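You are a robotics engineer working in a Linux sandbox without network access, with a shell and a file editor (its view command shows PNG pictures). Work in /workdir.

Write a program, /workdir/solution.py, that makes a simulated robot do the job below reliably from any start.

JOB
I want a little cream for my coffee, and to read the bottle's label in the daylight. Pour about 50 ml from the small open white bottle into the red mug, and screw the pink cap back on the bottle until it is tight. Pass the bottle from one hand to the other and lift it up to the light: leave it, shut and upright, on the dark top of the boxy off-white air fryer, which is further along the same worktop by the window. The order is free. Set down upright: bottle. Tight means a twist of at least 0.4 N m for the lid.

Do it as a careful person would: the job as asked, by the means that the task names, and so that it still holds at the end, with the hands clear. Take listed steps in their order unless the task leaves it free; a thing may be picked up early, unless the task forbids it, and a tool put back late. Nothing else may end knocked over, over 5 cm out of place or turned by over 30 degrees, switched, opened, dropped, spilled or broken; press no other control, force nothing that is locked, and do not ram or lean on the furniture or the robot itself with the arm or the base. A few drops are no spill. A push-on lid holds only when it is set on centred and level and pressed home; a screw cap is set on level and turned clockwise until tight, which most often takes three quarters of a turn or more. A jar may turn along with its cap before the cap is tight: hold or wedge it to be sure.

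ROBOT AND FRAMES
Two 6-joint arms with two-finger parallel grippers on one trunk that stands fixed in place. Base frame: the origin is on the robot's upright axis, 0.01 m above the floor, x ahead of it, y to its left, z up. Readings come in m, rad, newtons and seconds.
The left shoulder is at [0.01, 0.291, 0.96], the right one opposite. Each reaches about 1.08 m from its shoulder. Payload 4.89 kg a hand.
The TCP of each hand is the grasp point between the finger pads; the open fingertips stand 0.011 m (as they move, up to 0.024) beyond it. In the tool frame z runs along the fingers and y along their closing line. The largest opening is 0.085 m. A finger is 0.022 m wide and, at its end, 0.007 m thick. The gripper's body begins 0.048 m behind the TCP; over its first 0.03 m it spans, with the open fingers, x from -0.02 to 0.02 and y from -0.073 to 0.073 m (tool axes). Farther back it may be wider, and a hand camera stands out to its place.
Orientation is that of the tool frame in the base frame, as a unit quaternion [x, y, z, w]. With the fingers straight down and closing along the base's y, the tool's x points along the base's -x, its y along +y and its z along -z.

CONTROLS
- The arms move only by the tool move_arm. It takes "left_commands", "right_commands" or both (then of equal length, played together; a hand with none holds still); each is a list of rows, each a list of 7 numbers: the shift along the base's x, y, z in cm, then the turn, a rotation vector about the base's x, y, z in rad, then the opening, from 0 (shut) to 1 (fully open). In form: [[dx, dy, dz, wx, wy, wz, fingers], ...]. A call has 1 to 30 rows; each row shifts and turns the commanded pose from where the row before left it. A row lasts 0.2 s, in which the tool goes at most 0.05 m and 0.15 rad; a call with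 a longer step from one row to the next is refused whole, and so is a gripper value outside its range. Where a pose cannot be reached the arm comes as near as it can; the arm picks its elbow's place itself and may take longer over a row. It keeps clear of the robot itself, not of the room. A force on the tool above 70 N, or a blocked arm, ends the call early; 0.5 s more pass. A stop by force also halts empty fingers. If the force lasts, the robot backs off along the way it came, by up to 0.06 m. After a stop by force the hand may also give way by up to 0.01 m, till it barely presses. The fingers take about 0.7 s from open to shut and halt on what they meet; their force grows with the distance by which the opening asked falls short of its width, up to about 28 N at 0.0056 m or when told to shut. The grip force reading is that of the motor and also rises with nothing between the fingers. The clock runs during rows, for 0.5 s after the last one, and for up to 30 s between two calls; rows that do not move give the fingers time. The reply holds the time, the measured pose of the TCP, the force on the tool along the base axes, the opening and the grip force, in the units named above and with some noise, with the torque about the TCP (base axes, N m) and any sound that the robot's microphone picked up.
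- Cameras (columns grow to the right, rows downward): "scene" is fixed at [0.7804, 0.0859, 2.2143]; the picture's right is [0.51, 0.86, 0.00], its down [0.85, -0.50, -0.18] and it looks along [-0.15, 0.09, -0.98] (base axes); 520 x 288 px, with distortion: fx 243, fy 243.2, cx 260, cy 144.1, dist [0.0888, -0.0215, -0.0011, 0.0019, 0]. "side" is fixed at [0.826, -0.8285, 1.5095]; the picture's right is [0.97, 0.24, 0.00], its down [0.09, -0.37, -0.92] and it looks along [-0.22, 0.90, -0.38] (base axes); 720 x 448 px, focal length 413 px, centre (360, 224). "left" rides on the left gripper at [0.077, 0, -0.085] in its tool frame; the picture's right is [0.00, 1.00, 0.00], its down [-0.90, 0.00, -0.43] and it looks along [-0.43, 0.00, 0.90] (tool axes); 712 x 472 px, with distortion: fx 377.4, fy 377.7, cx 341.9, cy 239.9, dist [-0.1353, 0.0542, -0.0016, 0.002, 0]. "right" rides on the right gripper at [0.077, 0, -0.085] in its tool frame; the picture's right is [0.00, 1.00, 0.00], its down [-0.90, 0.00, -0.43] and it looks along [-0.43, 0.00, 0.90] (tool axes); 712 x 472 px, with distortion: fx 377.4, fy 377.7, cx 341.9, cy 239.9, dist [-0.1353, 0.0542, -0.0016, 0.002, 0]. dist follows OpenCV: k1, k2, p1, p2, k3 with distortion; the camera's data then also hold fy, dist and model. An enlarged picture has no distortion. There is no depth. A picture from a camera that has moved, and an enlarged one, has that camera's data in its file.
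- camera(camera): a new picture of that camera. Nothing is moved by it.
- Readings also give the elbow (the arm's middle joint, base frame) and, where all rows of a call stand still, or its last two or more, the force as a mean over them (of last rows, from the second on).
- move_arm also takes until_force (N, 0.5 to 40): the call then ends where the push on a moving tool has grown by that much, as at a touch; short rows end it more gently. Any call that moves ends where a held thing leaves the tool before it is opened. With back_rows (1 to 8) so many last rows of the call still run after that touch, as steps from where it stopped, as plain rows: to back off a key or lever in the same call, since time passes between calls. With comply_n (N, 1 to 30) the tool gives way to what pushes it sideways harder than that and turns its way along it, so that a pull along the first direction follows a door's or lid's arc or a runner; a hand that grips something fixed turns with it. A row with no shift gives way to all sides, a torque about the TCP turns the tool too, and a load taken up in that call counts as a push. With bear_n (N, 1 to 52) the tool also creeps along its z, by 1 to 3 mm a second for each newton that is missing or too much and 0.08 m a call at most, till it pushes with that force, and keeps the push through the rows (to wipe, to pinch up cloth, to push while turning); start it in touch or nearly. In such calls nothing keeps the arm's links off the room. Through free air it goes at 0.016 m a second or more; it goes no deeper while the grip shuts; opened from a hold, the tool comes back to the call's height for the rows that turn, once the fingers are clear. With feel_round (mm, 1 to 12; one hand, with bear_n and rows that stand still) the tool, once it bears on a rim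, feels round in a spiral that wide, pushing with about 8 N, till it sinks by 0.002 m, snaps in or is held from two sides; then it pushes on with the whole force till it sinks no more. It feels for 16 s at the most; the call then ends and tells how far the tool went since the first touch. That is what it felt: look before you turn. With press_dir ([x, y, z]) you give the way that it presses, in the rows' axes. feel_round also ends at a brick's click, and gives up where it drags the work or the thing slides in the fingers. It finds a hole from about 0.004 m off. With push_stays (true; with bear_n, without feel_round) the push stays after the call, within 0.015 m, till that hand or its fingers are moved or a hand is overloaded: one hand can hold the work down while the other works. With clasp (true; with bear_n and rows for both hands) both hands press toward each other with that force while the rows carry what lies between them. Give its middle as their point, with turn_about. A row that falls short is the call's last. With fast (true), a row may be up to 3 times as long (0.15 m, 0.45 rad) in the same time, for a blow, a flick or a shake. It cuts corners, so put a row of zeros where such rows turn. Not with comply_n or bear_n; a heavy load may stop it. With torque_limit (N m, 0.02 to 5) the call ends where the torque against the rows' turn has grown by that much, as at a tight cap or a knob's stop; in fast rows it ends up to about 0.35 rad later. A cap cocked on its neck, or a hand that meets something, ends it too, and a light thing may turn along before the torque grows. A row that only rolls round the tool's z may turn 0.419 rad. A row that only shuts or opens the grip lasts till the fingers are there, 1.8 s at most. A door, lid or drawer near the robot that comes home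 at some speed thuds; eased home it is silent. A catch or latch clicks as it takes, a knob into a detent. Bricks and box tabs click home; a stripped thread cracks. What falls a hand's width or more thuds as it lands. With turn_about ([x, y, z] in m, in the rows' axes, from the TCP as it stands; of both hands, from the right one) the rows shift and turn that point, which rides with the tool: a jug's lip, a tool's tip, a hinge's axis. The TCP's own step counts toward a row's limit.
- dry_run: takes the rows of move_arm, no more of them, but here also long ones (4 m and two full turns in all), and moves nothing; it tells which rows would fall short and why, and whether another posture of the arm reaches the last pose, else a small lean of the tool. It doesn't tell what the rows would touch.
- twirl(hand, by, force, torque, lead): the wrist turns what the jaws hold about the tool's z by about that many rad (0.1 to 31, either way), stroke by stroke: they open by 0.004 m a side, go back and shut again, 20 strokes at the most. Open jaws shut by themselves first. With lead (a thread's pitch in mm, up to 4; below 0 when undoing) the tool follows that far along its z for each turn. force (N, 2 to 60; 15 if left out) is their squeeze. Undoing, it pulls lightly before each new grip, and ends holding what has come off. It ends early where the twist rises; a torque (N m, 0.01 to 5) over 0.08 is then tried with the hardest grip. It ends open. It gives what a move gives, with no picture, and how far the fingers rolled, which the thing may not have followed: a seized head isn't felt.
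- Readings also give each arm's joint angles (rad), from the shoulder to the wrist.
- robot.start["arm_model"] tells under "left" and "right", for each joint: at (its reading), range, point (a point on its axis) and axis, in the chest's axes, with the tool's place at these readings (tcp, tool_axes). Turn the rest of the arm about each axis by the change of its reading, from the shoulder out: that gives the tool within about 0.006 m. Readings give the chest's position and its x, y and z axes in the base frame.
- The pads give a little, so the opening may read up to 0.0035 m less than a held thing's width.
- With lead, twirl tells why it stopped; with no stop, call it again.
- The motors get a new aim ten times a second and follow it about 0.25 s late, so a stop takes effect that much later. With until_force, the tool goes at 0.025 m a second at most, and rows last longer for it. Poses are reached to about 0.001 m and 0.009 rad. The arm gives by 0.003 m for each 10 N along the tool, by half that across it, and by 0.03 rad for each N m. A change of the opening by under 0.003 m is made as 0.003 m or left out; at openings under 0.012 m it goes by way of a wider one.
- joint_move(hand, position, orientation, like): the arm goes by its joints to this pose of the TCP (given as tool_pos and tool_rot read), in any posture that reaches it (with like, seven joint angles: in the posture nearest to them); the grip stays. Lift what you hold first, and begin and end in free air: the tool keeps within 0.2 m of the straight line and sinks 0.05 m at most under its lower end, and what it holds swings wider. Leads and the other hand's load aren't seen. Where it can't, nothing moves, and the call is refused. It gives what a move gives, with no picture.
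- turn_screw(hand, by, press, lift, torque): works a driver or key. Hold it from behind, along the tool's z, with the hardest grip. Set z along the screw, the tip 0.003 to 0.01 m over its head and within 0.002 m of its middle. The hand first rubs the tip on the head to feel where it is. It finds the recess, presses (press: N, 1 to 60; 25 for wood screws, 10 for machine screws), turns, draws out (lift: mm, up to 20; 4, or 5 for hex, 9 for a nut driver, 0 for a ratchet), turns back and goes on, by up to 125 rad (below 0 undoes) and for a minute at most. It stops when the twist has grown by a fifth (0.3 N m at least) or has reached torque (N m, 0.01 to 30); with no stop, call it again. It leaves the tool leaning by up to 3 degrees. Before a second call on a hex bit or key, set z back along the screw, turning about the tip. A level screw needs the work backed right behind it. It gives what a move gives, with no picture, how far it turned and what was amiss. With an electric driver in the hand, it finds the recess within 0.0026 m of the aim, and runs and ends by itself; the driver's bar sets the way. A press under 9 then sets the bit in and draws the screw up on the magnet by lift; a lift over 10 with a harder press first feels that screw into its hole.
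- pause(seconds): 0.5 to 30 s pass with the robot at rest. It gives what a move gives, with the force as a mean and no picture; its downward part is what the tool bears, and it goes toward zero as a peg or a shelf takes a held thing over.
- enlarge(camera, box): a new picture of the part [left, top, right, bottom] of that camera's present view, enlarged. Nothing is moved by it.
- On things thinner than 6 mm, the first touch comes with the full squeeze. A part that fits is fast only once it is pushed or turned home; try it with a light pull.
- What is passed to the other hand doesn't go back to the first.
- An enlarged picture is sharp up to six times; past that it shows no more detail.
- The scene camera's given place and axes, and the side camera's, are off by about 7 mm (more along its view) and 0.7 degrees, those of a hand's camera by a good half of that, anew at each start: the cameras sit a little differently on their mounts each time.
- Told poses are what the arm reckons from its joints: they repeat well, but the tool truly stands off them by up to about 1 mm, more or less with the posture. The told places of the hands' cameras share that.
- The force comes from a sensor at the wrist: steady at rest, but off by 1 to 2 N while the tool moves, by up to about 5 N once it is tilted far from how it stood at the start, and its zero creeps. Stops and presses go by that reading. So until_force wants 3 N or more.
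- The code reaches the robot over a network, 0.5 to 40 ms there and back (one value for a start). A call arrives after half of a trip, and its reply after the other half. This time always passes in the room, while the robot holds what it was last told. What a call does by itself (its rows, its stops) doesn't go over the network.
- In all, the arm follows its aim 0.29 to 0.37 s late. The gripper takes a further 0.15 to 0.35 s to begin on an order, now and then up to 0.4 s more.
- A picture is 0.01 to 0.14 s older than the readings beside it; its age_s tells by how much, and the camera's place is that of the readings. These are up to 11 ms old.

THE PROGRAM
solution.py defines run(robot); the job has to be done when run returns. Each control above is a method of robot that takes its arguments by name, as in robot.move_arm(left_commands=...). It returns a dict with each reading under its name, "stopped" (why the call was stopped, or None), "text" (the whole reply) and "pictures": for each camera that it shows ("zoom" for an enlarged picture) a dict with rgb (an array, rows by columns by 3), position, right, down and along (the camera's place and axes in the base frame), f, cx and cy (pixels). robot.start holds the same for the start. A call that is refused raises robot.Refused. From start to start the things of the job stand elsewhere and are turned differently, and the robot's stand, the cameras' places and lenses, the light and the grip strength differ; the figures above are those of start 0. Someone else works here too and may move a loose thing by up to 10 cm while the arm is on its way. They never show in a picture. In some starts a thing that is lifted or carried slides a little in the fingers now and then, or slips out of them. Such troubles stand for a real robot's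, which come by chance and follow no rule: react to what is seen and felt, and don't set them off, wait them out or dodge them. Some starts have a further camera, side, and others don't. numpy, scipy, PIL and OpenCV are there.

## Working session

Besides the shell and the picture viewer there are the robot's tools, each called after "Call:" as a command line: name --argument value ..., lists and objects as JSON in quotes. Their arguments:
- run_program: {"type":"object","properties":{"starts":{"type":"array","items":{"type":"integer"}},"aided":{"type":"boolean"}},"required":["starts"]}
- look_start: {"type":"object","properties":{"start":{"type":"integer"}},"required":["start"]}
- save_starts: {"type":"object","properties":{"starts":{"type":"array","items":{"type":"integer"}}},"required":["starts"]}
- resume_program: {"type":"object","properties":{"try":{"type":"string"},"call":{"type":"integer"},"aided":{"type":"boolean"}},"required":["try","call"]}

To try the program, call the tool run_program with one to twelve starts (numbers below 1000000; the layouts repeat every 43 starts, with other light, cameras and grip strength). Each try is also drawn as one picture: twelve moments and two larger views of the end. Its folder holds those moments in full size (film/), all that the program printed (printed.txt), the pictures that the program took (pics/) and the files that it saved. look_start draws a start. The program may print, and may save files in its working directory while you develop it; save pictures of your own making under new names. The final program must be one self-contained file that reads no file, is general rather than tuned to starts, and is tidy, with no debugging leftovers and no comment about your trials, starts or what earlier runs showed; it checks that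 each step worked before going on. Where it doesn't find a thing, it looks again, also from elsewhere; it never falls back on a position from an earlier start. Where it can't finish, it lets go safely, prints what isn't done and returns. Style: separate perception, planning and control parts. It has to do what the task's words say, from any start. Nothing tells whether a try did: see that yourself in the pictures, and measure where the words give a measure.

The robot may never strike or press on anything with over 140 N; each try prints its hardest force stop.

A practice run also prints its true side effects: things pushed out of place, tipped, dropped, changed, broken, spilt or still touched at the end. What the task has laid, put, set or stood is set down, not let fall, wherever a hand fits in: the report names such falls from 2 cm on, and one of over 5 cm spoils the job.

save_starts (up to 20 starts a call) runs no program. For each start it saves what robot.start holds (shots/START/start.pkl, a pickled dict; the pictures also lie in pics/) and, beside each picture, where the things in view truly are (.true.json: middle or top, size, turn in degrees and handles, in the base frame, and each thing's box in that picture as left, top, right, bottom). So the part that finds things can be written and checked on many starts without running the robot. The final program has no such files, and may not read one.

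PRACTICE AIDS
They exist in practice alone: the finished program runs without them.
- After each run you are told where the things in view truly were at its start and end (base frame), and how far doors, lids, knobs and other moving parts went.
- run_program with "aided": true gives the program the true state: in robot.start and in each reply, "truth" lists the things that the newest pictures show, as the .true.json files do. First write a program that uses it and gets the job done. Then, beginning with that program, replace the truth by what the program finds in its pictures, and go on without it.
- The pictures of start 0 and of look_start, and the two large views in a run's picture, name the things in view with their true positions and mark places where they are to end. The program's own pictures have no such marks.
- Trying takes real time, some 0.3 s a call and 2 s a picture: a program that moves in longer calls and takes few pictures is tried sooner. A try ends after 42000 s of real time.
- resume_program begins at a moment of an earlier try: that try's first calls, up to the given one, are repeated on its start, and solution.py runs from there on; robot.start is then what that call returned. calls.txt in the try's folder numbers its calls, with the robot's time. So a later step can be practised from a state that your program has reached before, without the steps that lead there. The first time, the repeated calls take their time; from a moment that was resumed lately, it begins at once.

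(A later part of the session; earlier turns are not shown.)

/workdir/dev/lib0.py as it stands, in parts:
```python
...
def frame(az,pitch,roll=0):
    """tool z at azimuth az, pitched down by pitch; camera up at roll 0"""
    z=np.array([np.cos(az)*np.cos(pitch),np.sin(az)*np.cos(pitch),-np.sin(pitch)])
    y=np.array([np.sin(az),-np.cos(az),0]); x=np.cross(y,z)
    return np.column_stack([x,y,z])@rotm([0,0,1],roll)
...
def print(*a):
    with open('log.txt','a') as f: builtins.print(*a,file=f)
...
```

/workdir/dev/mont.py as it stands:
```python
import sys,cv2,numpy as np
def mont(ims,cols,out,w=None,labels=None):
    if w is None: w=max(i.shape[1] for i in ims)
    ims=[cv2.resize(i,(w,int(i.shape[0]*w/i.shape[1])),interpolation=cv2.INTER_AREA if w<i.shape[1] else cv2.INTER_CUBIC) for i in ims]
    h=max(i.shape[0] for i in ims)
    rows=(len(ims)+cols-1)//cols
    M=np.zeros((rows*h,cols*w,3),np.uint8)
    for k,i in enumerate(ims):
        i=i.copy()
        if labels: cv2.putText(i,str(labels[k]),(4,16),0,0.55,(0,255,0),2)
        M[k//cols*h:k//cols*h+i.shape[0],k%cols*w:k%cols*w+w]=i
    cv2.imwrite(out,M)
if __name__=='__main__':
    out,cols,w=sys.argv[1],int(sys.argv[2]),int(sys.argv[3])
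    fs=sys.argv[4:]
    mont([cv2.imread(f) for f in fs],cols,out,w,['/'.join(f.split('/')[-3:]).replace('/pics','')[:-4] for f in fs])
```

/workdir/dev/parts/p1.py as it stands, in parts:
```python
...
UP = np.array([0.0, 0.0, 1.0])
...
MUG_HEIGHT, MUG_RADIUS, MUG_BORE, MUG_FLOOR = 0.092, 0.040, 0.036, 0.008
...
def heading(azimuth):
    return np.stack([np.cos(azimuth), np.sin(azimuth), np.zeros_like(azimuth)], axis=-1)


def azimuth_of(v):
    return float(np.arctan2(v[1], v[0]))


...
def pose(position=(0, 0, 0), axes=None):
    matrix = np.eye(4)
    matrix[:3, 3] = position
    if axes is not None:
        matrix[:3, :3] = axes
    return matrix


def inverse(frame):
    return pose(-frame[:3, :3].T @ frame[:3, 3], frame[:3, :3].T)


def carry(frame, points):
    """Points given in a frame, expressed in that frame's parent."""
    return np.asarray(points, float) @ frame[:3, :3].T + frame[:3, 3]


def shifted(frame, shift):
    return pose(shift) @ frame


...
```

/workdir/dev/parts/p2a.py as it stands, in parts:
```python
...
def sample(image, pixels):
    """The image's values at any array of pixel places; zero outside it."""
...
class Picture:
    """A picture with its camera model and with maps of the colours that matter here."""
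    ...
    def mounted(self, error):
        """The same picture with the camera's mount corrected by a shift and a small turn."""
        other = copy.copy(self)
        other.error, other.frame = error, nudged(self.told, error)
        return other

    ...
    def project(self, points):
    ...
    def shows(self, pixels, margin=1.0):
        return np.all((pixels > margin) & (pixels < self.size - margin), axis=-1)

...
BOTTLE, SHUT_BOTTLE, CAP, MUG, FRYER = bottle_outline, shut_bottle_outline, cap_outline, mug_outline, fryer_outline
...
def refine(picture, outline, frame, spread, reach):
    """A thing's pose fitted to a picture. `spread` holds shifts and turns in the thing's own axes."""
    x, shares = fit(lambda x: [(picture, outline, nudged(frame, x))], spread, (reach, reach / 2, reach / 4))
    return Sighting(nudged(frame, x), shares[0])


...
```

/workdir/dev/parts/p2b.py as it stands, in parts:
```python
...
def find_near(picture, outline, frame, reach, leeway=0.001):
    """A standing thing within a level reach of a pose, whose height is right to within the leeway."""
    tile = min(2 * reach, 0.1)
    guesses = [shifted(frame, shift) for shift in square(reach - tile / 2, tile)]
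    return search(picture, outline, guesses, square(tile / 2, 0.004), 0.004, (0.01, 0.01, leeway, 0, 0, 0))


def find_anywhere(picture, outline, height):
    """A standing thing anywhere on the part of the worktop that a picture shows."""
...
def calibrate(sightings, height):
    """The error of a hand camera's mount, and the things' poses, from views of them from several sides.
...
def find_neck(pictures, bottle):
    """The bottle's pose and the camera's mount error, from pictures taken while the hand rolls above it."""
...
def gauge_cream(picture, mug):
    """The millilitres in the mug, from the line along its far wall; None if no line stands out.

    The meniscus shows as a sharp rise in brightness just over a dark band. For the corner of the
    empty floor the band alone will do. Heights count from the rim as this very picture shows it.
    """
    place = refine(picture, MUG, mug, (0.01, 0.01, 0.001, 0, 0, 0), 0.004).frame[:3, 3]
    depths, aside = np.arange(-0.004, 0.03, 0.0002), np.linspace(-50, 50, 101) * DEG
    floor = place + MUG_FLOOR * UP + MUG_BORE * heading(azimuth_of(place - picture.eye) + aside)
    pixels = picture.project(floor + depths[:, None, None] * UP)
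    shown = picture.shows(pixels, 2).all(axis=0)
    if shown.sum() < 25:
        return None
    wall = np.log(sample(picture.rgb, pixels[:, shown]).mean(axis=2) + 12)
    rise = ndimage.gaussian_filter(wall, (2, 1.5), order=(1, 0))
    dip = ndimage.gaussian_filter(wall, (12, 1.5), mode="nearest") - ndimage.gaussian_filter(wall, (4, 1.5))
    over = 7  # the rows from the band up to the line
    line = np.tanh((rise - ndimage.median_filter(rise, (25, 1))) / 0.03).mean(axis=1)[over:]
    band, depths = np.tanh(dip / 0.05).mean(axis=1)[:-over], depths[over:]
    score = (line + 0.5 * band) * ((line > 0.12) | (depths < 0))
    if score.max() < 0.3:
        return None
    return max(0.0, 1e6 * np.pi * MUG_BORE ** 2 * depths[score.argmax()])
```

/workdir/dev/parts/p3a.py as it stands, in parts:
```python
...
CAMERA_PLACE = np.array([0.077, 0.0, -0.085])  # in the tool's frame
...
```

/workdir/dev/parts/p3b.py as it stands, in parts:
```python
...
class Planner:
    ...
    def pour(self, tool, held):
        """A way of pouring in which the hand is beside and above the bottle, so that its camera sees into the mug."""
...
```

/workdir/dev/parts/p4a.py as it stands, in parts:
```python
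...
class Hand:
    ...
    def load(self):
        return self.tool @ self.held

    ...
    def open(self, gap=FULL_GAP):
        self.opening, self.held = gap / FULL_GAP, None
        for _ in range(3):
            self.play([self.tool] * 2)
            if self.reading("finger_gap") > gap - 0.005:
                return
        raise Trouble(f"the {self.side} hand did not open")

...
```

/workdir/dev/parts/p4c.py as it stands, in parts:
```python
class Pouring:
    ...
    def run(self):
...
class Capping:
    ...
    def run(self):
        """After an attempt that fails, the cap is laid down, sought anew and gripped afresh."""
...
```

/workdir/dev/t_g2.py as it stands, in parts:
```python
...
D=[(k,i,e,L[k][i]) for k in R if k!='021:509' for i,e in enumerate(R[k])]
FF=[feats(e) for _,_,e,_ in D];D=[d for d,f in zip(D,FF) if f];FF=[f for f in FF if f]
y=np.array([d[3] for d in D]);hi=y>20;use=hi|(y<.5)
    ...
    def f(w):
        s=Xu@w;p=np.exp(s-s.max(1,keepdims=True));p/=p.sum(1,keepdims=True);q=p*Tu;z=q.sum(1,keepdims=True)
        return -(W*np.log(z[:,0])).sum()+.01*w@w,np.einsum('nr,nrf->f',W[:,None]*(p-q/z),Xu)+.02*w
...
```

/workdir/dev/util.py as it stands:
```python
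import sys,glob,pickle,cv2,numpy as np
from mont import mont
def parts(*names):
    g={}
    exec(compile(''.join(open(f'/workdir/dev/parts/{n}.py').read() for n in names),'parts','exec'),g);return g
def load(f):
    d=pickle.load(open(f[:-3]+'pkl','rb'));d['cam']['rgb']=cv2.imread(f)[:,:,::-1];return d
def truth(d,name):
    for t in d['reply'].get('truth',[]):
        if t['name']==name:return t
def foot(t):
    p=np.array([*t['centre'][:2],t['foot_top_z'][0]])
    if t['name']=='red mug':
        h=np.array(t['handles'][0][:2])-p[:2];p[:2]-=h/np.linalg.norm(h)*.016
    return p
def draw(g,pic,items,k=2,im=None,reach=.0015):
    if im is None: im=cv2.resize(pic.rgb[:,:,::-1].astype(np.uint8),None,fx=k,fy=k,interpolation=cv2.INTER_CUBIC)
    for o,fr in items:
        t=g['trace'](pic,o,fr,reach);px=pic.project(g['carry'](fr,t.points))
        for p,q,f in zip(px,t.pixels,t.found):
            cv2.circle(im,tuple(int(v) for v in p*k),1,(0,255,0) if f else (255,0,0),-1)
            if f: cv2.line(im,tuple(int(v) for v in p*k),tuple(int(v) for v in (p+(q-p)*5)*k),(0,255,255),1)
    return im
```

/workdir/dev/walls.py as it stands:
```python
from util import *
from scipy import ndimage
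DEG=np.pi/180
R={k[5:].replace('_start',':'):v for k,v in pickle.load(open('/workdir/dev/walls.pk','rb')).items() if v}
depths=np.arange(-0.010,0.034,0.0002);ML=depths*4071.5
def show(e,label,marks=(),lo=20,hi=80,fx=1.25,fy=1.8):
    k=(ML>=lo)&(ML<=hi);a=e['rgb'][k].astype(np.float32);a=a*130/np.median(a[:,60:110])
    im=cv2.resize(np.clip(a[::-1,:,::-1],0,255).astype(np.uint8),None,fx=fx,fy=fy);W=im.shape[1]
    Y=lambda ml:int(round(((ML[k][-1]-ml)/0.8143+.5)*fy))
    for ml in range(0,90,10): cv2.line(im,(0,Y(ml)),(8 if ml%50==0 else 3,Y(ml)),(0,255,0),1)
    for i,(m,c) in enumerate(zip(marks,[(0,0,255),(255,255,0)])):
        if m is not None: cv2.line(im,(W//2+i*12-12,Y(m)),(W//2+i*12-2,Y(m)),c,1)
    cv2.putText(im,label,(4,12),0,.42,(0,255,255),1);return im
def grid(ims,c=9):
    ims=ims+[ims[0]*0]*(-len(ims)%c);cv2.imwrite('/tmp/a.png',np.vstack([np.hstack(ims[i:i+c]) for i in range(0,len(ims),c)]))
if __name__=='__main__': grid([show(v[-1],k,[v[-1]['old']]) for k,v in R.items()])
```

```bash
cd /workdir; cat > dev/t_g3.py <<'E'
from t_g2 import *
def ev(name,fn,verbose=True):
    S=np.array([fn(f) for f in FF]);est=np.maximum(0,ml[S.argmax(1)]);er=abs(est-y);top=S.max(1)
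    near=abs(ml[None]-y[:,None])<8;good=np.where(near,S,-9).max(1);far=abs(ml[None]-ml[np.where(near,S,-9).argmax(1)][:,None])>8;bad=np.where(far,S,-9).max(1)
    print(name,[int((er[hi]>t).sum()) for t in(4,6,10)],[int((er[y<.5]>t).sum()) for t in(4,10)],'mid high',int(((est-y)[(y>.5)&~hi]>8).sum()),'good',np.round(np.percentile(good[hi],[0,1,5,50]),2),'empty',np.round(np.percentile(good[y<.5],[0,1,5,50]),2),'bad',np.round(np.percentile(bad[use],[50,95,99,100]),2),'margin',np.round(np.percentile((good-bad)[hi],[0,1,2,5,50]),2))
    if verbose: print('    ',[f'{D[i][0]}#{D[i][1]} {y[i]:.0f}/{est[i]:.0f}({top[i]:.2f})' for i in np.where((use&(er>7))|(est-y>8))[0]][:16])
    return S,est
if __name__=='__main__':
    ev('cur',lambda f:(f['old']+.5*f['band7'])*((f['old']>.12)|(ml<0)))
    ev('rise+band',lambda f:(f['rise']+.5*f['band7']))
    ev('rise+.2band',lambda f:(f['rise']+.2*f['band7']))
    ev('rise+sharp',lambda f:(f['rise']+.5*f['sharp']))
    ev('rise+sharp+band',lambda f:(f['rise']+.5*f['sharp']+.2*f['band7']))
    S,est=ev('rise+sharp-slope',lambda f:(f['rise']+.5*f['sharp']-.2*f['slope14']))
    ev('rise+sharp-slope22',lambda f:(f['rise']+.5*f['sharp']-.2*f['slope22']))
    ev('raw+sharp-slope',lambda f:(f['rawrise']+.7*f['sharp']-.25*f['slope14']))
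    idx=[i for i in np.argsort(S.max(1)) if hi[i]][:18]+[i for i in np.argsort(-abs(est-y)*hi)][:9]
    grid([show(D[i][2],f'{D[i][0]}#{D[i][1]} {S[i].max():.2f}',[est[i],y[i]],lo=0,hi=90) for i in idx])
E
time python3 dev/t_g3.py
```

```text
cur [51, 21, 13] [0, 0] mid high 5 good [0.   0.   0.55 1.25] empty [0.28 0.53 0.64 1.06] bad [0.16 0.5  0.62 0.67] margin [-0.56 -0.04 -0.02  0.38  1.04]
     ['016:433#21 35/51(0.58)', '017:475#27 23/15(1.26)', '019:474#15 48/68(0.50)', '019:487#12 31/39(1.21)', '020:494#9 9/22(0.36)', '020:498#21 50/57(0.52)', '020:500#17 53/0(0.01)', '020:500#21 55/0(0.03)', '020:500#22 57/0(0.03)', '020:500#24 58/0(0.02)', '020:500#25 58/0(0.03)', '020:501#9 9/21(0.57)', '028:514#8 4/77(0.24)', '028:514#9 7/77(0.28)', '028:534#12 28/37(0.82)', '030:1001#9 9/19(0.53)']
rise+band [51, 22, 13] [0, 0] mid high 34 good [-0.03  0.31  0.56  1.23] empty [0.29 0.53 0.64 1.06] bad [0.26 0.55 0.62 0.67] margin [-0.6  -0.08 -0.    0.16  0.81]
     ['015:433#17 5/15(0.29)', '015:433#18 12/24(0.57)', '016:433#21 35/51(0.58)', '017:473#17 6/18(0.18)', '017:473#18 9/29(0.49)', '017:475#20 3/15(0.34)', '017:475#21 5/21(0.44)', '017:475#22 8/21(0.36)', '017:475#23 10/26(0.47)', '017:475#27 23/15(1.25)', '017:478#17 5/15(0.38)', '017:480#18 9/27(0.45)', '017:483#18 9/23(0.22)', '019:474#9 9/24(0.37)', '019:474#15 48/68(0.50)', '019:478#9 10/27(0.55)']
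rise+.2band [46, 18, 9] [0, 0] mid high 23 good [-0.01  0.17  0.43  0.97] empty [0.15 0.32 0.4  0.78] bad [0.14 0.3  0.37 0.52] margin [-0.31 -0.02  0.07  0.19  0.75]
     ['015:433#18 12/24(0.28)', '017:473#18 9/29(0.26)', '017:475#19 2/86(0.17)', '017:475#20 3/15(0.17)', '017:475#21 5/21(0.22)', '017:475#22 8/21(0.18)', '017:475#23 10/26(0.26)', '017:475#27 23/15(0.98)', '017:478#17 5/15(0.20)', '019:474#9 9/24(0.20)', '019:478#9 10/26(0.29)', '019:487#12 31/39(0.96)', '019:488#9 9/22(0.26)', '020:479#9 6/21(0.26)', '020:490#9 9/29(0.15)', '020:494#9 9/23(0.26)']
rise+sharp [46, 11, 2] [0, 0] mid high 8 good [0.21 0.36 0.66 1.27] empty [0.15 0.37 0.49 1.02] bad [0.37 0.55 0.63 0.8 ] margin [0.01 0.06 0.1  0.29 0.81]
     ['017:475#19 2/85(0.27)', '017:475#27 23/15(1.28)', '019:474#9 9/24(0.31)', '019:478#9 10/23(0.41)', '019:482#9 9/23(0.52)', '019:487#12 31/39(1.19)', '020:494#9 9/22(0.45)', '020:500#21 55/62(0.36)', '021:504#9 7/18(0.38)', '028:534#9 8/18(0.46)', '028:534#12 28/38(1.13)', '030:1001#21 39/51(0.49)', '030:9009#9 8/23(0.33)']
rise+sharp+band [49, 14, 6] [0, 0] mid high 20 good [0.28 0.4  0.76 1.44] empty [0.24 0.51 0.64 1.21] bad [0.44 0.66 0.74 0.83] margin [-0.2   0.03  0.14  0.31  0.9 ]
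     ['015:433#18 12/23(0.64)', '017:473#18 9/28(0.48)', '017:475#19 2/85(0.31)', '017:475#21 5/20(0.45)', '017:475#22 8/19(0.43)', '017:475#23 10/19(0.43)', '017:475#27 23/15(1.46)', '017:478#17 5/15(0.39)', '019:474#9 9/23(0.42)', '019:478#9 10/24(0.55)', '019:482#9 9/24(0.62)', '019:487#12 31/39(1.37)', '020:479#9 6/20(0.54)', '020:494#9 9/22(0.54)', '020:500#17 53/64(0.50)', '020:500#21 55/68(0.44)']
rise+sharp-slope [53, 15, 3] [0, 0] mid high 17 good [0.38 0.52 0.82 1.42] empty [0.29 0.48 0.61 1.17] bad [0.5  0.68 0.76 0.87] margin [0.   0.13 0.18 0.33 0.83]
     ['015:433#18 12/22(0.66)', '017:473#18 9/21(0.51)', '017:475#27 23/15(1.44)', '017:480#18 9/21(0.61)', '017:481#19 20/13(1.37)', '019:478#9 10/23(0.61)', '019:482#9 9/23(0.72)', '019:487#12 31/39(1.29)', '020:479#9 6/20(0.52)', '020:494#9 9/22(0.62)', '020:496#9 9/19(0.55)', '020:498#9 13/24(0.82)', '020:500#21 55/63(0.52)', '020:500#22 57/69(0.52)', '020:501#9 9/21(0.68)', '021:497#9 5/14(0.37)']
rise+sharp-slope22 [48, 12, 2] [1, 0] mid high 15 good [0.39 0.52 0.82 1.44] empty [0.29 0.48 0.6  1.16] bad [0.51 0.66 0.71 0.85] margin [0.01 0.07 0.14 0.34 0.86]
     ['015:433#18 12/23(0.65)', '017:473#18 9/20(0.52)', '017:475#27 23/15(1.44)', '017:480#18 9/21(0.60)', '019:478#9 10/23(0.61)', '019:482#9 9/23(0.69)', '019:487#12 31/40(1.35)', '020:479#9 6/20(0.51)', '020:494#9 9/23(0.58)', '020:500#21 55/62(0.50)', '020:501#9 9/21(0.67)', '021:504#9 7/18(0.58)', '021:507#9 9/23(0.62)', '028:511#9 8/31(0.42)', '028:513#9 9/31(0.38)', '028:514#9 7/16(0.48)']
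raw+sharp-slope [57, 18, 6] [0, 0] mid high 16 good [0.5  0.69 1.05 1.68] empty [0.5  0.84 1.02 1.57] bad [0.69 0.99 1.12 1.22] margin [-0.1   0.03  0.13  0.3   0.83]
     ['015:433#18 12/23(0.95)', '017:473#18 9/21(0.78)', '017:475#27 23/15(1.73)', '017:480#18 9/21(0.86)', '019:478#9 10/23(0.93)', '019:482#9 9/23(1.01)', '019:487#12 31/39(1.51)', '020:479#9 6/20(0.80)', '020:494#9 9/22(0.87)', '020:496#9 9/19(0.84)', '020:498#9 13/24(1.17)', '020:500#17 53/64(0.88)', '020:500#21 55/68(0.74)', '020:500#22 57/70(0.83)', '020:500#23 58/69(0.50)', '020:500#24 58/67(0.63)']
real	0m9.501s
user	0m9.520s
sys	0m0.180s
```

View /tmp/a.png

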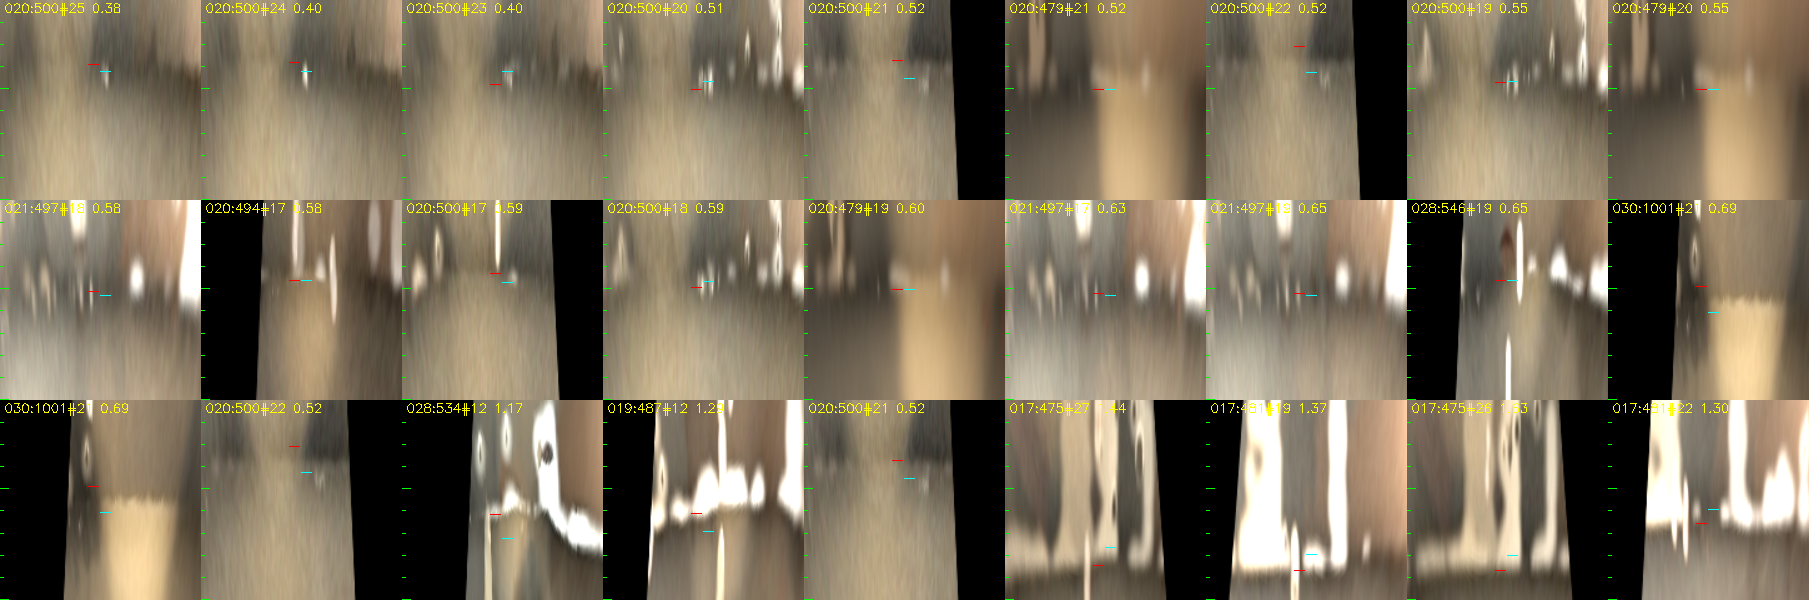

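```bash
cd /workdir; cat > dev/t_g4.py <<'E'
from walls import *
import itertools
from multiprocessing import Pool
L=pickle.load(open('dev/labels.pk','rb'));G=ndimage.gaussian_filter
L['020:500'][17:]+=3;L['030:1001'][13:]+=2
rows=(depths>-0.0041)&(depths<0.03);ml=ML[rows]
D=[(k,i,e,L[k][i],e['tilt']<max(f['tilt'] for f in R[k][:i+1])-5) for k in R if k in L and k!='021:509' for i,e in enumerate(R[k])]
def wall(e,half=50):
    cols=e['shown'][rows].all(0)&(abs(np.arange(161)-80)<=half)
    return np.log(e['rgb'][rows][:,cols].astype(np.float32).mean(2)+12) if cols.sum()>=25 else None
D=[d for d in D if wall(d[2]) is not None];W=[wall(d[2]) for d in D]
y=np.array([d[3] for d in D]);calm=np.array([d[4] for d in D]);hi=y>20;use=hi|(y<.5)
def score(w,sy,sx,m,s,neg):
    d=G(w,(sy,sx),order=(1,0));a=abs(d)
    return (np.tanh(np.maximum(0,a-ndimage.median_filter(a,(m,1)))/s)*np.where(d>0,1,neg)).mean(1)
def ev(p,fn=score):
    S=np.array([fn(w,*p) for w in W]);est=np.maximum(0,ml[S.argmax(1)]);er=abs(est-y);top=S.max(1)
    near=abs(ml[None]-y[:,None])<8;good=np.where(near,S,-9).max(1);far=abs(ml[None]-ml[np.where(near,S,-9).argmax(1)][:,None])>8;bad=np.where(far,S,-9).max(1)
    ratio=good/bad
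    return float(np.mean(np.minimum(np.log(ratio[hi]),.7))),p,[int((er[hi]>t).sum()) for t in(4,6,10)],'calm',round(float(er[calm].max())),'empty',int((er[y<.5]>5).sum()),'mid',int(((est-y)[(y>.5)&~hi]>8).sum()),np.round(np.percentile(good[hi],[0,1,5,50]),2),np.round(np.percentile(ratio[hi],[0,1,2,5,50]),1),(est,top)
if __name__=='__main__':
    with Pool(4) as P: o=P.map(ev,list(itertools.product((1.5,2.5),(1.5,3,5),(25,41),(.005,.01,.02),(.3,.5,.7))))
    for r in sorted(o,key=lambda r:-r[0])[:14]: print(round(r[0],3),*r[1:-1])
E
time python3 dev/t_g4.py
```

```text
0.681 (2.5, 1.5, 25, 0.02, 0.3) [52, 16, 4] calm 16 empty 0 mid 4 [0.06 0.13 0.31 0.74] [0.7 1.2 1.4 2.  4.5]
0.679 (1.5, 1.5, 25, 0.02, 0.3) [48, 16, 5] calm 16 empty 0 mid 6 [0.07 0.15 0.36 0.77] [0.7 1.1 1.3 2.  4.5]
0.679 (2.5, 3, 25, 0.02, 0.3) [53, 14, 4] calm 16 empty 1 mid 8 [0.04 0.12 0.3  0.78] [0.7 1.1 1.4 1.9 4.7]
0.678 (1.5, 3, 25, 0.02, 0.3) [48, 13, 5] calm 16 empty 1 mid 11 [0.05 0.14 0.33 0.81] [0.6 1.1 1.4 2.  4.5]
0.678 (2.5, 5, 25, 0.02, 0.3) [54, 15, 4] calm 26 empty 1 mid 16 [0.04 0.11 0.3  0.82] [0.6 1.1 1.3 1.9 4.7]
0.676 (1.5, 5, 25, 0.02, 0.3) [52, 13, 4] calm 25 empty 1 mid 16 [0.05 0.12 0.34 0.86] [0.6 1.1 1.2 1.9 4.5]
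0.676 (2.5, 1.5, 41, 0.02, 0.3) [45, 15, 5] calm 16 empty 1 mid 4 [0.06 0.15 0.35 0.79] [0.5 1.1 1.3 1.9 4.1]
0.676 (1.5, 3, 41, 0.02, 0.3) [50, 14, 6] calm 25 empty 1 mid 9 [0.05 0.16 0.37 0.85] [0.4 1.  1.3 1.9 4.1]
0.676 (1.5, 1.5, 41, 0.02, 0.3) [48, 15, 5] calm 17 empty 1 mid 4 [0.07 0.17 0.38 0.82] [0.5 1.1 1.3 1.9 4. ]
0.675 (2.5, 3, 41, 0.02, 0.3) [48, 14, 6] calm 25 empty 1 mid 8 [0.04 0.13 0.33 0.82] [0.4 1.1 1.3 1.8 4.1]
0.674 (2.5, 3, 25, 0.01, 0.3) [52, 13, 5] calm 25 empty 1 mid 9 [0.07 0.19 0.39 0.86] [0.5 1.1 1.3 1.8 3.8]
0.674 (2.5, 1.5, 25, 0.01, 0.3) [52, 14, 4] calm 16 empty 0 mid 7 [0.1  0.2  0.4  0.81] [0.6 1.1 1.3 1.7 3.8]
0.673 (1.5, 5, 41, 0.02, 0.3) [48, 15, 7] calm 27 empty 1 mid 15 [0.04 0.14 0.37 0.9 ] [0.3 1.  1.2 1.9 4.1]
0.673 (1.5, 1.5, 25, 0.01, 0.3) [52, 15, 6] calm 16 empty 0 mid 8 [0.13 0.23 0.42 0.83] [0.6 1.  1.2 1.8 3.7]
real	6m59.948s
user	13m26.347s
sys	0m0.465s
```

```bash
cd /workdir; cat > dev/t_g5.py <<'E'
from t_g4 import *
def feats(w):
    F={}
    d=G(w,(2,1.5),order=(1,0));a=abs(d);e=np.tanh(np.maximum(0,a-ndimage.median_filter(a,(25,1)))/.02)
    F['up']=(e*(d>0)).mean(1);F['down']=(e*(d<0)).mean(1)
    e=np.tanh(ndimage.white_tophat(a,(15,1))/.025);F['up2']=(e*(d>0)).mean(1);F['down2']=(e*(d<0)).mean(1)
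    for m in 25,41:
        b=np.tanh(ndimage.black_tophat(G(w,(3,1.5)),(m,1))/.08).mean(1)
        for k in 0,3,6: F[f'v{m}_{k}']=b[np.clip(np.arange(len(b))-k,0,999)]
    return F
with Pool(4) as P: FF=P.map(feats,W)
F={n:np.array([f[n] for f in FF]) for n in FF[0]}
def ev(S,name):
    est=np.maximum(0,ml[S.argmax(1)]);er=abs(est-y);top=S.max(1)
    near=abs(ml[None]-y[:,None])<8;good=np.where(near,S,-9).max(1);far=abs(ml[None]-ml[np.where(near,S,-9).argmax(1)][:,None])>10;bad=np.where(far,S,-9).max(1)
    ratio=good/bad
    return round(float(np.mean(np.minimum(np.log(ratio[hi]),.7))),4),name,[int((er[hi]>t).sum()) for t in(4,6,10)],'calm',round(float(er[calm].max())),'empty',int((er[y<.5]>5).sum()),'mid',int(((est-y)[(y>.5)&~hi]>8).sum()),np.round(np.percentile(good[hi],[0,1,5,50]),2),np.round(np.percentile(ratio[hi],[0,1,2,5,50]),1),(est,top)
o=[ev(F['up'+u]+a*F['down'+u]+b*F[v],(u,a,b,v)) for u in('','2') for a in(0,.3,.5,.7) for b in(.25,.5,.8) for v in F if v[0]=='v']
o.sort(key=lambda r:-r[0])
for r in o[:12]+[r for r in o if r[1][0]][:4]: print(*r[:-1])
est,top=o[0][-1];er=abs(est-y)
print([f'{D[i][0]}#{D[i][1]} {y[i]:.0f}/{est[i]:.0f}({top[i]:.2f})' for i in np.where((use&(er>7))|(est-y>8))[0]])
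E
time OMP_NUM_THREADS=1 python3 dev/t_g5.py
```

```text
0.6837 ('', 0, 0.25, 'v25_0') [65, 25, 3] calm 14 empty 0 mid 8 [0.11 0.21 0.4  0.82] [0.9 1.3 1.5 1.8 4. ]
0.6822 ('', 0.3, 0.25, 'v25_3') [73, 23, 3] calm 14 empty 0 mid 7 [0.19 0.23 0.44 0.92] [0.8 1.3 1.5 1.8 4. ]
0.6817 ('', 0, 0.25, 'v25_3') [73, 25, 4] calm 14 empty 0 mid 8 [0.09 0.21 0.42 0.92] [0.5 1.3 1.4 1.8 4.4]
0.6807 ('', 0.3, 0.25, 'v25_0') [62, 22, 0] calm 7 empty 0 mid 7 [0.21 0.25 0.4  0.82] [1.  1.3 1.4 1.7 3.5]
0.679 ('', 0.3, 0.25, 'v25_6') [57, 22, 5] calm 14 empty 0 mid 7 [0.18 0.22 0.45 0.96] [0.6 1.2 1.4 1.8 4.2]
0.6784 ('2', 0, 0.25, 'v25_0') [71, 27, 4] calm 14 empty 0 mid 9 [0.16 0.24 0.45 0.88] [0.8 1.1 1.3 1.7 3.4]
0.678 ('', 0.5, 0.25, 'v25_3') [69, 20, 1] calm 14 empty 0 mid 1 [0.2  0.28 0.45 0.92] [1.  1.3 1.4 1.7 3.2]
0.6778 ('', 0.5, 0.25, 'v25_6') [55, 18, 3] calm 14 empty 0 mid 3 [0.18 0.27 0.46 0.96] [0.8 1.2 1.4 1.8 3.4]
0.6774 ('2', 0.3, 0.25, 'v25_0') [68, 23, 1] calm 8 empty 0 mid 9 [0.23 0.3  0.47 0.89] [1.1 1.2 1.3 1.7 3. ]
0.6771 ('2', 0, 0.25, 'v25_3') [77, 25, 6] calm 14 empty 0 mid 9 [0.13 0.24 0.47 0.97] [0.5 1.1 1.3 1.8 3.6]
0.6771 ('2', 0.3, 0.25, 'v25_3') [74, 21, 4] calm 14 empty 0 mid 9 [0.21 0.28 0.5  0.97] [0.8 1.2 1.3 1.7 3.3]
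0.6764 ('2', 0.3, 0.25, 'v25_6') [66, 21, 6] calm 14 empty 0 mid 9 [0.19 0.26 0.51 1.02] [0.6 1.1 1.3 1.8 3.6]
0.6784 ('2', 0, 0.25, 'v25_0') [71, 27, 4] calm 14 empty 0 mid 9 [0.16 0.24 0.45 0.88] [0.8 1.1 1.3 1.7 3.4]
0.6774 ('2', 0.3, 0.25, 'v25_0') [68, 23, 1] calm 8 empty 0 mid 9 [0.23 0.3  0.47 0.89] [1.1 1.2 1.3 1.7 3. ]
0.6771 ('2', 0, 0.25, 'v25_3') [77, 25, 6] calm 14 empty 0 mid 9 [0.13 0.24 0.47 0.97] [0.5 1.1 1.3 1.8 3.6]
0.6771 ('2', 0.3, 0.25, 'v25_3') [74, 21, 4] calm 14 empty 0 mid 9 [0.21 0.28 0.5  0.97] [0.8 1.2 1.3 1.7 3.3]
['015:433#21 31/24(0.85)', '017:475#21 5/21(0.16)', '017:475#22 8/84(0.19)', '017:475#23 10/24(0.23)', '017:475#26 20/11(1.03)', '017:475#27 23/15(0.81)', '017:481#19 20/11(0.87)', '017:481#22 41/33(0.74)', '017:482#23 44/37(1.05)', '019:474#9 9/24(0.18)', '019:487#12 31/40(0.66)', '020:479#9 6/20(0.17)', '020:500#20 56/71(0.20)', '020:500#21 58/75(0.22)', '020:500#22 60/69(0.22)', '021:504#9 7/24(0.25)', '028:514#9 7/77(0.18)', '028:534#12 28/37(0.62)', '030:1001#21 41/51(0.23)', '030:9009#9 8/23(0.19)']
real	0m5.852s
user	0m9.181s
sys	0m0.385s
```

```bash
cd /workdir; sed -i '/^o=\[ev/,$d' dev/t_g5.py; cat >> dev/t_g5.py <<'E'
old=np.array([np.nan if d[2]['old'] is None else d[2]['old'] for d in D])
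for a,b in (.3,.25),(.5,.15),(.5,.25),(.4,.15),(.4,.2),(.5,.2):
    r=ev(F['up']+a*F['down']+b*F['v25_0'],(a,b));est,top=r[-1];er=abs(est-y)
    print(*r[:-1],'bias',np.round(np.nanpercentile((est-old)[calm],[5,50,95]),1),'empty top',np.round(np.percentile(top[y<.5],[0,1,5,50]),2))
print([f'{D[i][0]}#{D[i][1]} {y[i]:.0f}/{est[i]:.0f}({top[i]:.2f})' for i in np.where((use&(er>7))|(est-y>8))[0]])
print([f'{D[i][0]}#{D[i][1]} {y[i]:.0f}/{est[i]:.0f}({top[i]:.2f})' for i in np.where(top<.25)[0]])
E
time OMP_NUM_THREADS=1 python3 dev/t_g5.py
```

```text
0.6807 (0.3, 0.25) [62, 22, 0] calm 7 empty 0 mid 7 [0.21 0.25 0.4  0.82] [1.  1.3 1.4 1.7 3.5] bias [-3.3 -1.6  0.8] empty top [0.17 0.28 0.36 0.75]
0.6763 (0.5, 0.15) [56, 17, 0] calm 5 empty 0 mid 1 [0.17 0.23 0.4  0.8 ] [1.1 1.3 1.4 1.7 2.9] bias [-2.4 -0.8  1.6] empty top [0.14 0.26 0.36 0.75]
0.6694 (0.5, 0.25) [64, 22, 0] calm 5 empty 0 mid 1 [0.21 0.27 0.43 0.82] [1.1 1.3 1.3 1.6 2.7] bias [-3.3 -1.6  1.4] empty top [0.17 0.28 0.36 0.75]
0.6837 (0.4, 0.15) [56, 16, 1] calm 15 empty 0 mid 1 [0.16 0.22 0.39 0.8 ] [1.  1.4 1.5 1.8 3.3] bias [-2.4 -0.8  1.6] empty top [0.13 0.26 0.36 0.75]
0.6812 (0.4, 0.2) [59, 19, 0] calm 7 empty 0 mid 1 [0.19 0.24 0.4  0.81] [1.1 1.3 1.5 1.7 3.2] bias [-3.3 -0.8  1.6] empty top [0.15 0.27 0.36 0.75]
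0.6731 (0.5, 0.2) [61, 20, 0] calm 5 empty 0 mid 0 [0.2  0.25 0.42 0.81] [1.1 1.3 1.4 1.7 2.8] bias [-3.  -0.8  1.6] empty top [0.15 0.27 0.36 0.75]
['016:433#21 35/43(0.44)', '017:10#23 46/54(0.47)', '017:475#26 20/11(0.99)', '017:475#27 23/15(0.80)', '017:481#19 20/11(0.84)', '017:481#22 41/33(0.73)', '017:482#23 44/37(1.04)', '019:487#12 31/41(0.65)', '028:534#12 28/37(0.62)', '030:1001#13 34/42(0.42)']
['017:475#16 0/0(0.25)', '017:475#17 0/0(0.24)', '017:475#18 0/0(0.15)', '017:475#19 2/0(0.16)', '017:475#22 8/9(0.24)', '019:474#8 4/0(0.24)', '020:479#20 50/50(0.23)', '020:479#21 50/50(0.20)', '020:500#20 56/62(0.21)', '020:500#23 61/64(0.20)', '020:500#24 61/62(0.24)', '020:500#25 61/61(0.20)', '021:497#9 5/13(0.22)', '021:505#9 9/0(0.24)', '028:510#9 7/1(0.17)', '030:9009#9 8/14(0.21)']
real	0m5.600s
user	0m9.048s
sys	0m0.367s
```

```bash
cd /workdir; python3 - <<'E'
f='dev/parts/p2b.py';s=open(f).read()
a=s.index('    The meniscus shows as');b=s.index('    """\n    place = refine(picture, MUG')
s=s[:a]+'''    The line, like the corner of the empty floor, is a sharp step in brightness within a dark band;
    more often than not the wall is its brighter side. Heights count from the rim as this very picture shows it.
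'''+s[b:]
a=s.index('    rise = ndimage.gaussian_filter(wall')
s=s[:a]+'''    rise = ndimage.gaussian_filter(wall, (2, 1.5), order=(1, 0))
    step = np.maximum(0, np.abs(rise) - ndimage.median_filter(np.abs(rise), (25, 1)))
    band = ndimage.black_tophat(ndimage.gaussian_filter(wall, (3, 1.5)), (25, 1))
    score = np.mean(np.where(rise > 0, 1, 0.5) * np.tanh(step / 0.02) + 0.2 * np.tanh(band / 0.08), axis=1)
    if score.max() < 0.18:
        return None
    return max(0.0, 1e6 * np.pi * MUG_BORE ** 2 * depths[score.argmax()])
'''
open(f,'w').write(s)
E
tail -24 dev/parts/p2b.py
cat > dev/final_level.py <<'E'
"""Replays the calibration of a final-build run from its pictures, and shows the last calm level."""
import json
from util import *
from multiprocessing import Pool
g=parts('p1','p2a','p2b');globals().update(g)
def P(f):
    d=json.load(open(f[:-3]+'json'));d['rgb']=cv2.imread(f)[:,:,::-1];return Picture(d)
depths=np.arange(0,0.021,0.0002);aside=np.linspace(-70,70,141)*DEG
def one(run):
    fs=sorted(glob.glob(run+'/pics/*_right.png'))[1:];pics=[P(f) for f in fs]
    S=[(p,o,find_anywhere(p,o,.9)) for p in pics[1:4] for o in(BOTTLE,CAP,MUG)];S=[s for s in S if s[2].quality>.5]
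    err,fr=calibrate(S,.9)
    if len(fr)<3: return print(run,'no calibration')
    s=find_near(pics[5].mounted(err),BOTTLE,fr[BOTTLE],.012)
    if s.quality>.5: err,fr=calibrate(S+[(pics[5].mounted(err),BOTTLE,s)],fr[MUG][2,3])
    m=fr[MUG];pour=[p.mounted(err) for p in pics if np.linalg.norm(p.eye-m[:3,3]-.09*UP)<.2 and abs(p.frame[2,0])>.4 and p.shows(p.project(m[:3,3]+.03*UP))]
    lv=[gauge_cream(p,m) for p in pour];p=pour[-1];r=refine(p,MUG,m,(0.01,0.01,0.001,0,0,0),0.004).frame[:3,3]
    a=sample(p.rgb,p.project(r+MUG_FLOOR*UP+MUG_BORE*heading(azimuth_of(r-p.eye)+aside)+depths[:,None,None]*UP));a*=125/np.median(a)
    im=cv2.resize(np.clip(a[::-1,:,::-1],0,255).astype(np.uint8),None,fx=2,fy=2)
    for ml in range(10,80,10):
        y=int((depths[-1]-ml/4071.5)/0.0001)+1;cv2.putText(im,str(ml),(10,y+4),0,.35,(0,255,0),1)
        for x in 0,100,180,274: cv2.line(im,(x,y),(x+(8 if ml==50 else 3),y),(0,255,0),1)
    cv2.putText(im,run.split('start')[1],(4,14),0,.5,(0,255,255),1)
    print(run[5:],*['-' if v is None else round(v) for v in lv]);return im
with Pool(4) as Q: ims=[i for i in Q.map(one,sys.argv[1:]) if i is not None]
ims+=[ims[0]*0]*(-len(ims)%6);cv2.imwrite('/tmp/a.png',np.vstack([np.hstack(ims[i:i+6]) for i in range(0,len(ims),6)]))
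E
OMP_NUM_THREADS=1 python3 dev/final_level.py runs/029_*
```

```text
    return Sighting(nudged(first.frame, x[6:]), min(shares)), error + x[:6]


def gauge_cream(picture, mug):
    """The millilitres in the mug, from the line along its far wall; None if no line stands out.

    The line, like the corner of the empty floor, is a sharp step in brightness within a dark band;
    more often than not the wall is its brighter side. Heights count from the rim as this very picture shows it.
    """
    place = refine(picture, MUG, mug, (0.01, 0.01, 0.001, 0, 0, 0), 0.004).frame[:3, 3]
    depths, aside = np.arange(-0.004, 0.03, 0.0002), np.linspace(-50, 50, 101) * DEG
    floor = place + MUG_FLOOR * UP + MUG_BORE * heading(azimuth_of(place - picture.eye) + aside)
    pixels = picture.project(floor + depths[:, None, None] * UP)
    shown = picture.shows(pixels, 2).all(axis=0)
    if shown.sum() < 25:
        return None
    wall = np.log(sample(picture.rgb, pixels[:, shown]).mean(axis=2) + 12)
    rise = ndimage.gaussian_filter(wall, (2, 1.5), order=(1, 0))
    step = np.maximum(0, np.abs(rise) - ndimage.median_filter(np.abs(rise), (25, 1)))
    band = ndimage.black_tophat(ndimage.gaussian_filter(wall, (3, 1.5)), (25, 1))
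    score = np.mean(np.where(rise > 0, 1, 0.5) * np.tanh(step / 0.02) + 0.2 * np.tanh(band / 0.08), axis=1)
    if score.max() < 0.18:
        return None
    return max(0.0, 1e6 * np.pi * MUG_BORE ** 2 * depths[score.argmax()])
029_start10010 0 0 0 0 0 0 0 0 0 0 0 0 20 24 32 36 38 46 46 46 46
029_start2002 0 1 1 1 2 1 2 2 2 2 0 3 13 21 26 33 41 46 48 49 49 49
029_start6006 0 0 0 0 0 0 0 0 0 0 0 14 24 29 36 45 46 55 54 54 54
029_start1001 0 1 0 0 0 0 0 0 0 0 14 3 19 24 32 38 42 46 47 46 46
029_start4004 0 0 0 0 0 0 0 0 0 0 0 6 16 26 33 39 42 45 49 51 51 51
029_start7007 0 0 0 0 0 0 1 1 1 1 0 27 21 35 36 42 43 52 50 51 51
029_start11011 0 0 0 0 0 0 0 0 0 0 0 7 19 29 33 37 42 47 50 48 48 48
029_start3003 0 0 0 0 0 0 0 0 0 0 2 0 14 22 33 42 42 45 49 52 52 52
029_start8008 0 0 0 0 0 0 0 0 0 0 1 11 25 34 36 42 46 47 49 50 49 50
```

View /tmp/a.png

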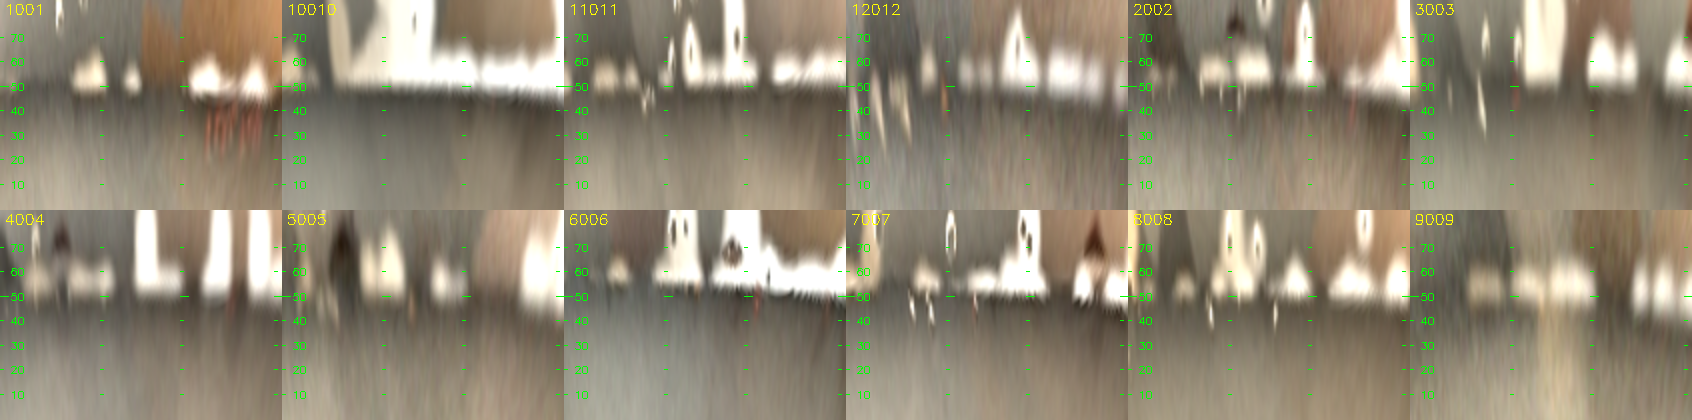

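```bash
cd /workdir; cat > dev/t_aim.py <<'E'
import json,time
from util import *
from multiprocessing import Pool
g=parts('p1','p2a','p2b','p3a','p3b');globals().update(g)
def P(f):
    d=json.load(open(f[:-3]+'json'));d['rgb']=cv2.imread(f)[:,:,::-1];return Picture(d)
def aim(run):
    pics=[P(f) for f in sorted(glob.glob(run+'/pics/*_right.png'))[1:7]]
    S=[(p,o,find_anywhere(p,o,.9)) for p in pics[1:4] for o in(BOTTLE,CAP,MUG)];S=[s for s in S if s[2].quality>.5]
    err,fr=calibrate(S,.9)
    if len(fr)<3:return run+' no cal'
    s=find_near(pics[5].mounted(err),BOTTLE,fr[BOTTLE],.012)
    if s.quality>.5: err,fr=calibrate(S+[(pics[5].mounted(err),BOTTLE,s)],fr[MUG][2,3])
    fs=sorted(glob.glob(run+'/pics/*.png'));out=[];rng=np.random.default_rng(0)
    for i,f in enumerate(fs):
        if i+3<len(fs) and 'right' in f and all('zoom' in x for x in fs[i+1:i+4]):
            base=P(f);shots=[P(x).mounted(err) for x in fs[i+1:i+4]]
            a=np.arctan2(.43,.9);cam=pose(CAMERA_PLACE,np.column_stack([(0,1,0),(-np.cos(a),0,-np.sin(a)),(-np.sin(a),0,np.cos(a))]))
            tool0=base.told@inverse(cam);bottle=pose(tool0[:3,3]-(0.024+.188)*UP);t0=time.process_time()
            B=[find_neck(shots,shifted(bottle,rng.normal(0,(.002,.002,.003))))[0] for _ in range(8)]
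            N=np.array([carry(b.frame,.15*UP) for b in B if b.quality>.5])
            out.append(f"{run[5:]} {f[-13:-10]} {np.round([b.quality for b in B],2)} spread {np.round(np.ptp(N,axis=0)*1e3,1) if len(N) else ''} {np.round(np.median(N,axis=0)*1e3,1) if len(N) else ''} {(time.process_time()-t0)/8:.1f}s")
    return '\n'.join(out)
with Pool(4) as Q: print('\n'.join(Q.map(aim,sys.argv[1:])))
E
OMP_NUM_THREADS=1 python3 dev/t_aim.py runs/029_* runs/030_* runs/028_*; P=runs/029_start1001/pics; python3 dev/mont.py /tmp/a.png 4 420 $P/029_right.png $P/033_right.png $P/035_right.png $P/069_right.png
```

```text
029_start1001 188 [0.73 0.72 0.72 0.71 0.74 0.71 0.72 0.72] spread [0.  0.  0.1] [5.8060e+02 8.0000e-01 1.2248e+03] 0.1s
029_start10010 157 [0.73 0.74 0.65 0.61 0.73 0.73 0.64 0.73] spread [0.1 0.1 0.5] [ 5.4030e+02 -1.0000e-01  1.2296e+03] 0.1s
029_start11011 160 [0.74 0.74 0.73 0.74 0.74 0.74 0.74 0.73] spread [0.  0.  0.1] [ 5.4040e+02 -6.0000e-01  1.2374e+03] 0.1s
029_start12012 153 [0.76 0.76 0.77 0.76 0.76 0.76 0.76 0.76] spread [0.  0.  0.2] [5.3940e+02 5.0000e-01 1.2364e+03] 0.1s
029_start2002 160 [0.7  0.69 0.69 0.7  0.7  0.69 0.67 0.69] spread [0.  0.  0.2] [ 5.3970e+02 -6.0000e-01  1.2413e+03] 0.1s
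029_start3003 159 [0.78 0.78 0.78 0.78 0.78 0.78 0.78 0.78] spread [0. 0. 0.] [5.4090e+02 4.0000e-01 1.2388e+03] 0.1s
029_start4004 160 [0.83 0.83 0.83 0.83 0.83 0.83 0.83 0.83] spread [0.  0.  0.1] [5.3980e+02 5.0000e-01 1.2319e+03] 0.1s
029_start5005 153 [0.77 0.78 0.78 0.79 0.78 0.77 0.79 0.79] spread [0.  0.  0.1] [5.3990e+02 1.1000e+00 1.2298e+03] 0.1s
029_start6006 157 [0.67 0.77 0.77 0.71 0.67 0.69 0.78 0.67] spread [0.1 0.1 0.4] [ 579.    -0.  1224.1] 0.1s
029_start7007 155 [0.82 0.82 0.82 0.82 0.82 0.82 0.82 0.82] spread [0.  0.  0.1] [ 5.3930e+02 -1.2000e+00  1.2391e+03] 0.1s
029_start8008 160 [0.8 0.8 0.8 0.8 0.8 0.8 0.8 0.8] spread [0.  0.  0.1] [5.3970e+02 6.0000e-01 1.2285e+03] 0.1s
029_start9009 150 [0.5  0.51 0.48 0.48 0.47 0.79 0.5  0.49] spread [0.  0.  0.2] [ 580.6    0.  1223.2] 0.1s
029_start9009 199 [0.62 0.58 0.58 0.58 0.59 0.58 0.58 0.6 ] spread [0.  0.  0.1] [5.7950e+02 9.0000e-01 1.2246e+03] 0.1s
030_start1001 175 [0.64 0.65 0.65 0.65 0.53 0.64 0.63 0.65] spread [0.1 0.1 0.6] [5.8090e+02 5.0000e-01 1.2238e+03] 0.1s
030_start9009 156 [0.76 0.78 0.77 0.79 0.52 0.68 0.78 0.52] spread [0.2 0.1 0.5] [5.7900e+02 9.0000e-01 1.2248e+03] 0.1s
028_start510 160 [0.79 0.79 0.79 0.79 0.79 0.79 0.79 0.79] spread [0. 0. 0.] [ 5.7940e+02 -3.0000e-01  1.2252e+03] 0.1s
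028_start511 160 [0.88 0.88 0.87 0.88 0.87 0.87 0.87 0.88] spread [0.  0.  0.1] [5.8070e+02 4.0000e-01 1.2217e+03] 0.1s
028_start512 196 [0.75 0.74 0.74 0.75 0.75 0.75 0.74 0.75] spread [0.  0.  0.1] [ 5.400e+02 -8.000e-01  1.229e+03] 0.1s
028_start513 163 [0.57 0.58 0.59 0.57 0.58 0.6  0.58 0.58] spread [0.  0.  0.3] [ 539.8    0.  1227.9] 0.1s
028_start514 163 [0.84 0.84 0.84 0.84 0.83 0.84 0.84 0.84] spread [0.  0.  0.1] [ 5.8100e+02 -4.0000e-01  1.2219e+03] 0.1s
028_start515 159 [0.86 0.85 0.86 0.86 0.86 0.85 0.85 0.86] spread [0. 0. 0.] [ 5.8080e+02 -3.0000e-01  1.2216e+03] 0.1s
028_start516 160 [0.71 0.7  0.7  0.71 0.71 0.71 0.7  0.71] spread [0.  0.  0.2] [5.4020e+02 6.0000e-01 1.2289e+03] 0.1s
028_start519 193 [0.75 0.74 0.76 0.75 0.75 0.76 0.75 0.76] spread [0.  0.  0.2] [5.4030e+02 2.0000e-01 1.2317e+03] 0.1s
028_start521 188 [0.82 0.83 0.83 0.83 0.83 0.83 0.83 0.83] spread [0.  0.  0.1] [ 5.4030e+02 -2.0000e-01  1.2306e+03] 0.1s
028_start522 156 [0.7  0.7  0.7  0.7  0.69 0.7  0.7  0.7 ] spread [0.  0.  0.1] [5.4070e+02 4.0000e-01 1.2273e+03] 0.1s
028_start534 160 [0.6  0.6  0.6  0.6  0.6  0.59 0.64 0.59] spread [0.  0.  0.1] [ 5.4030e+02 -5.0000e-01  1.2315e+03] 0.1s
028_start546 166 [0.72 0.72 0.71 0.71 0.71 0.72 0.71 0.71] spread [0.  0.  0.2] [ 5.3910e+02 -8.0000e-01  1.2305e+03] 0.1s
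```

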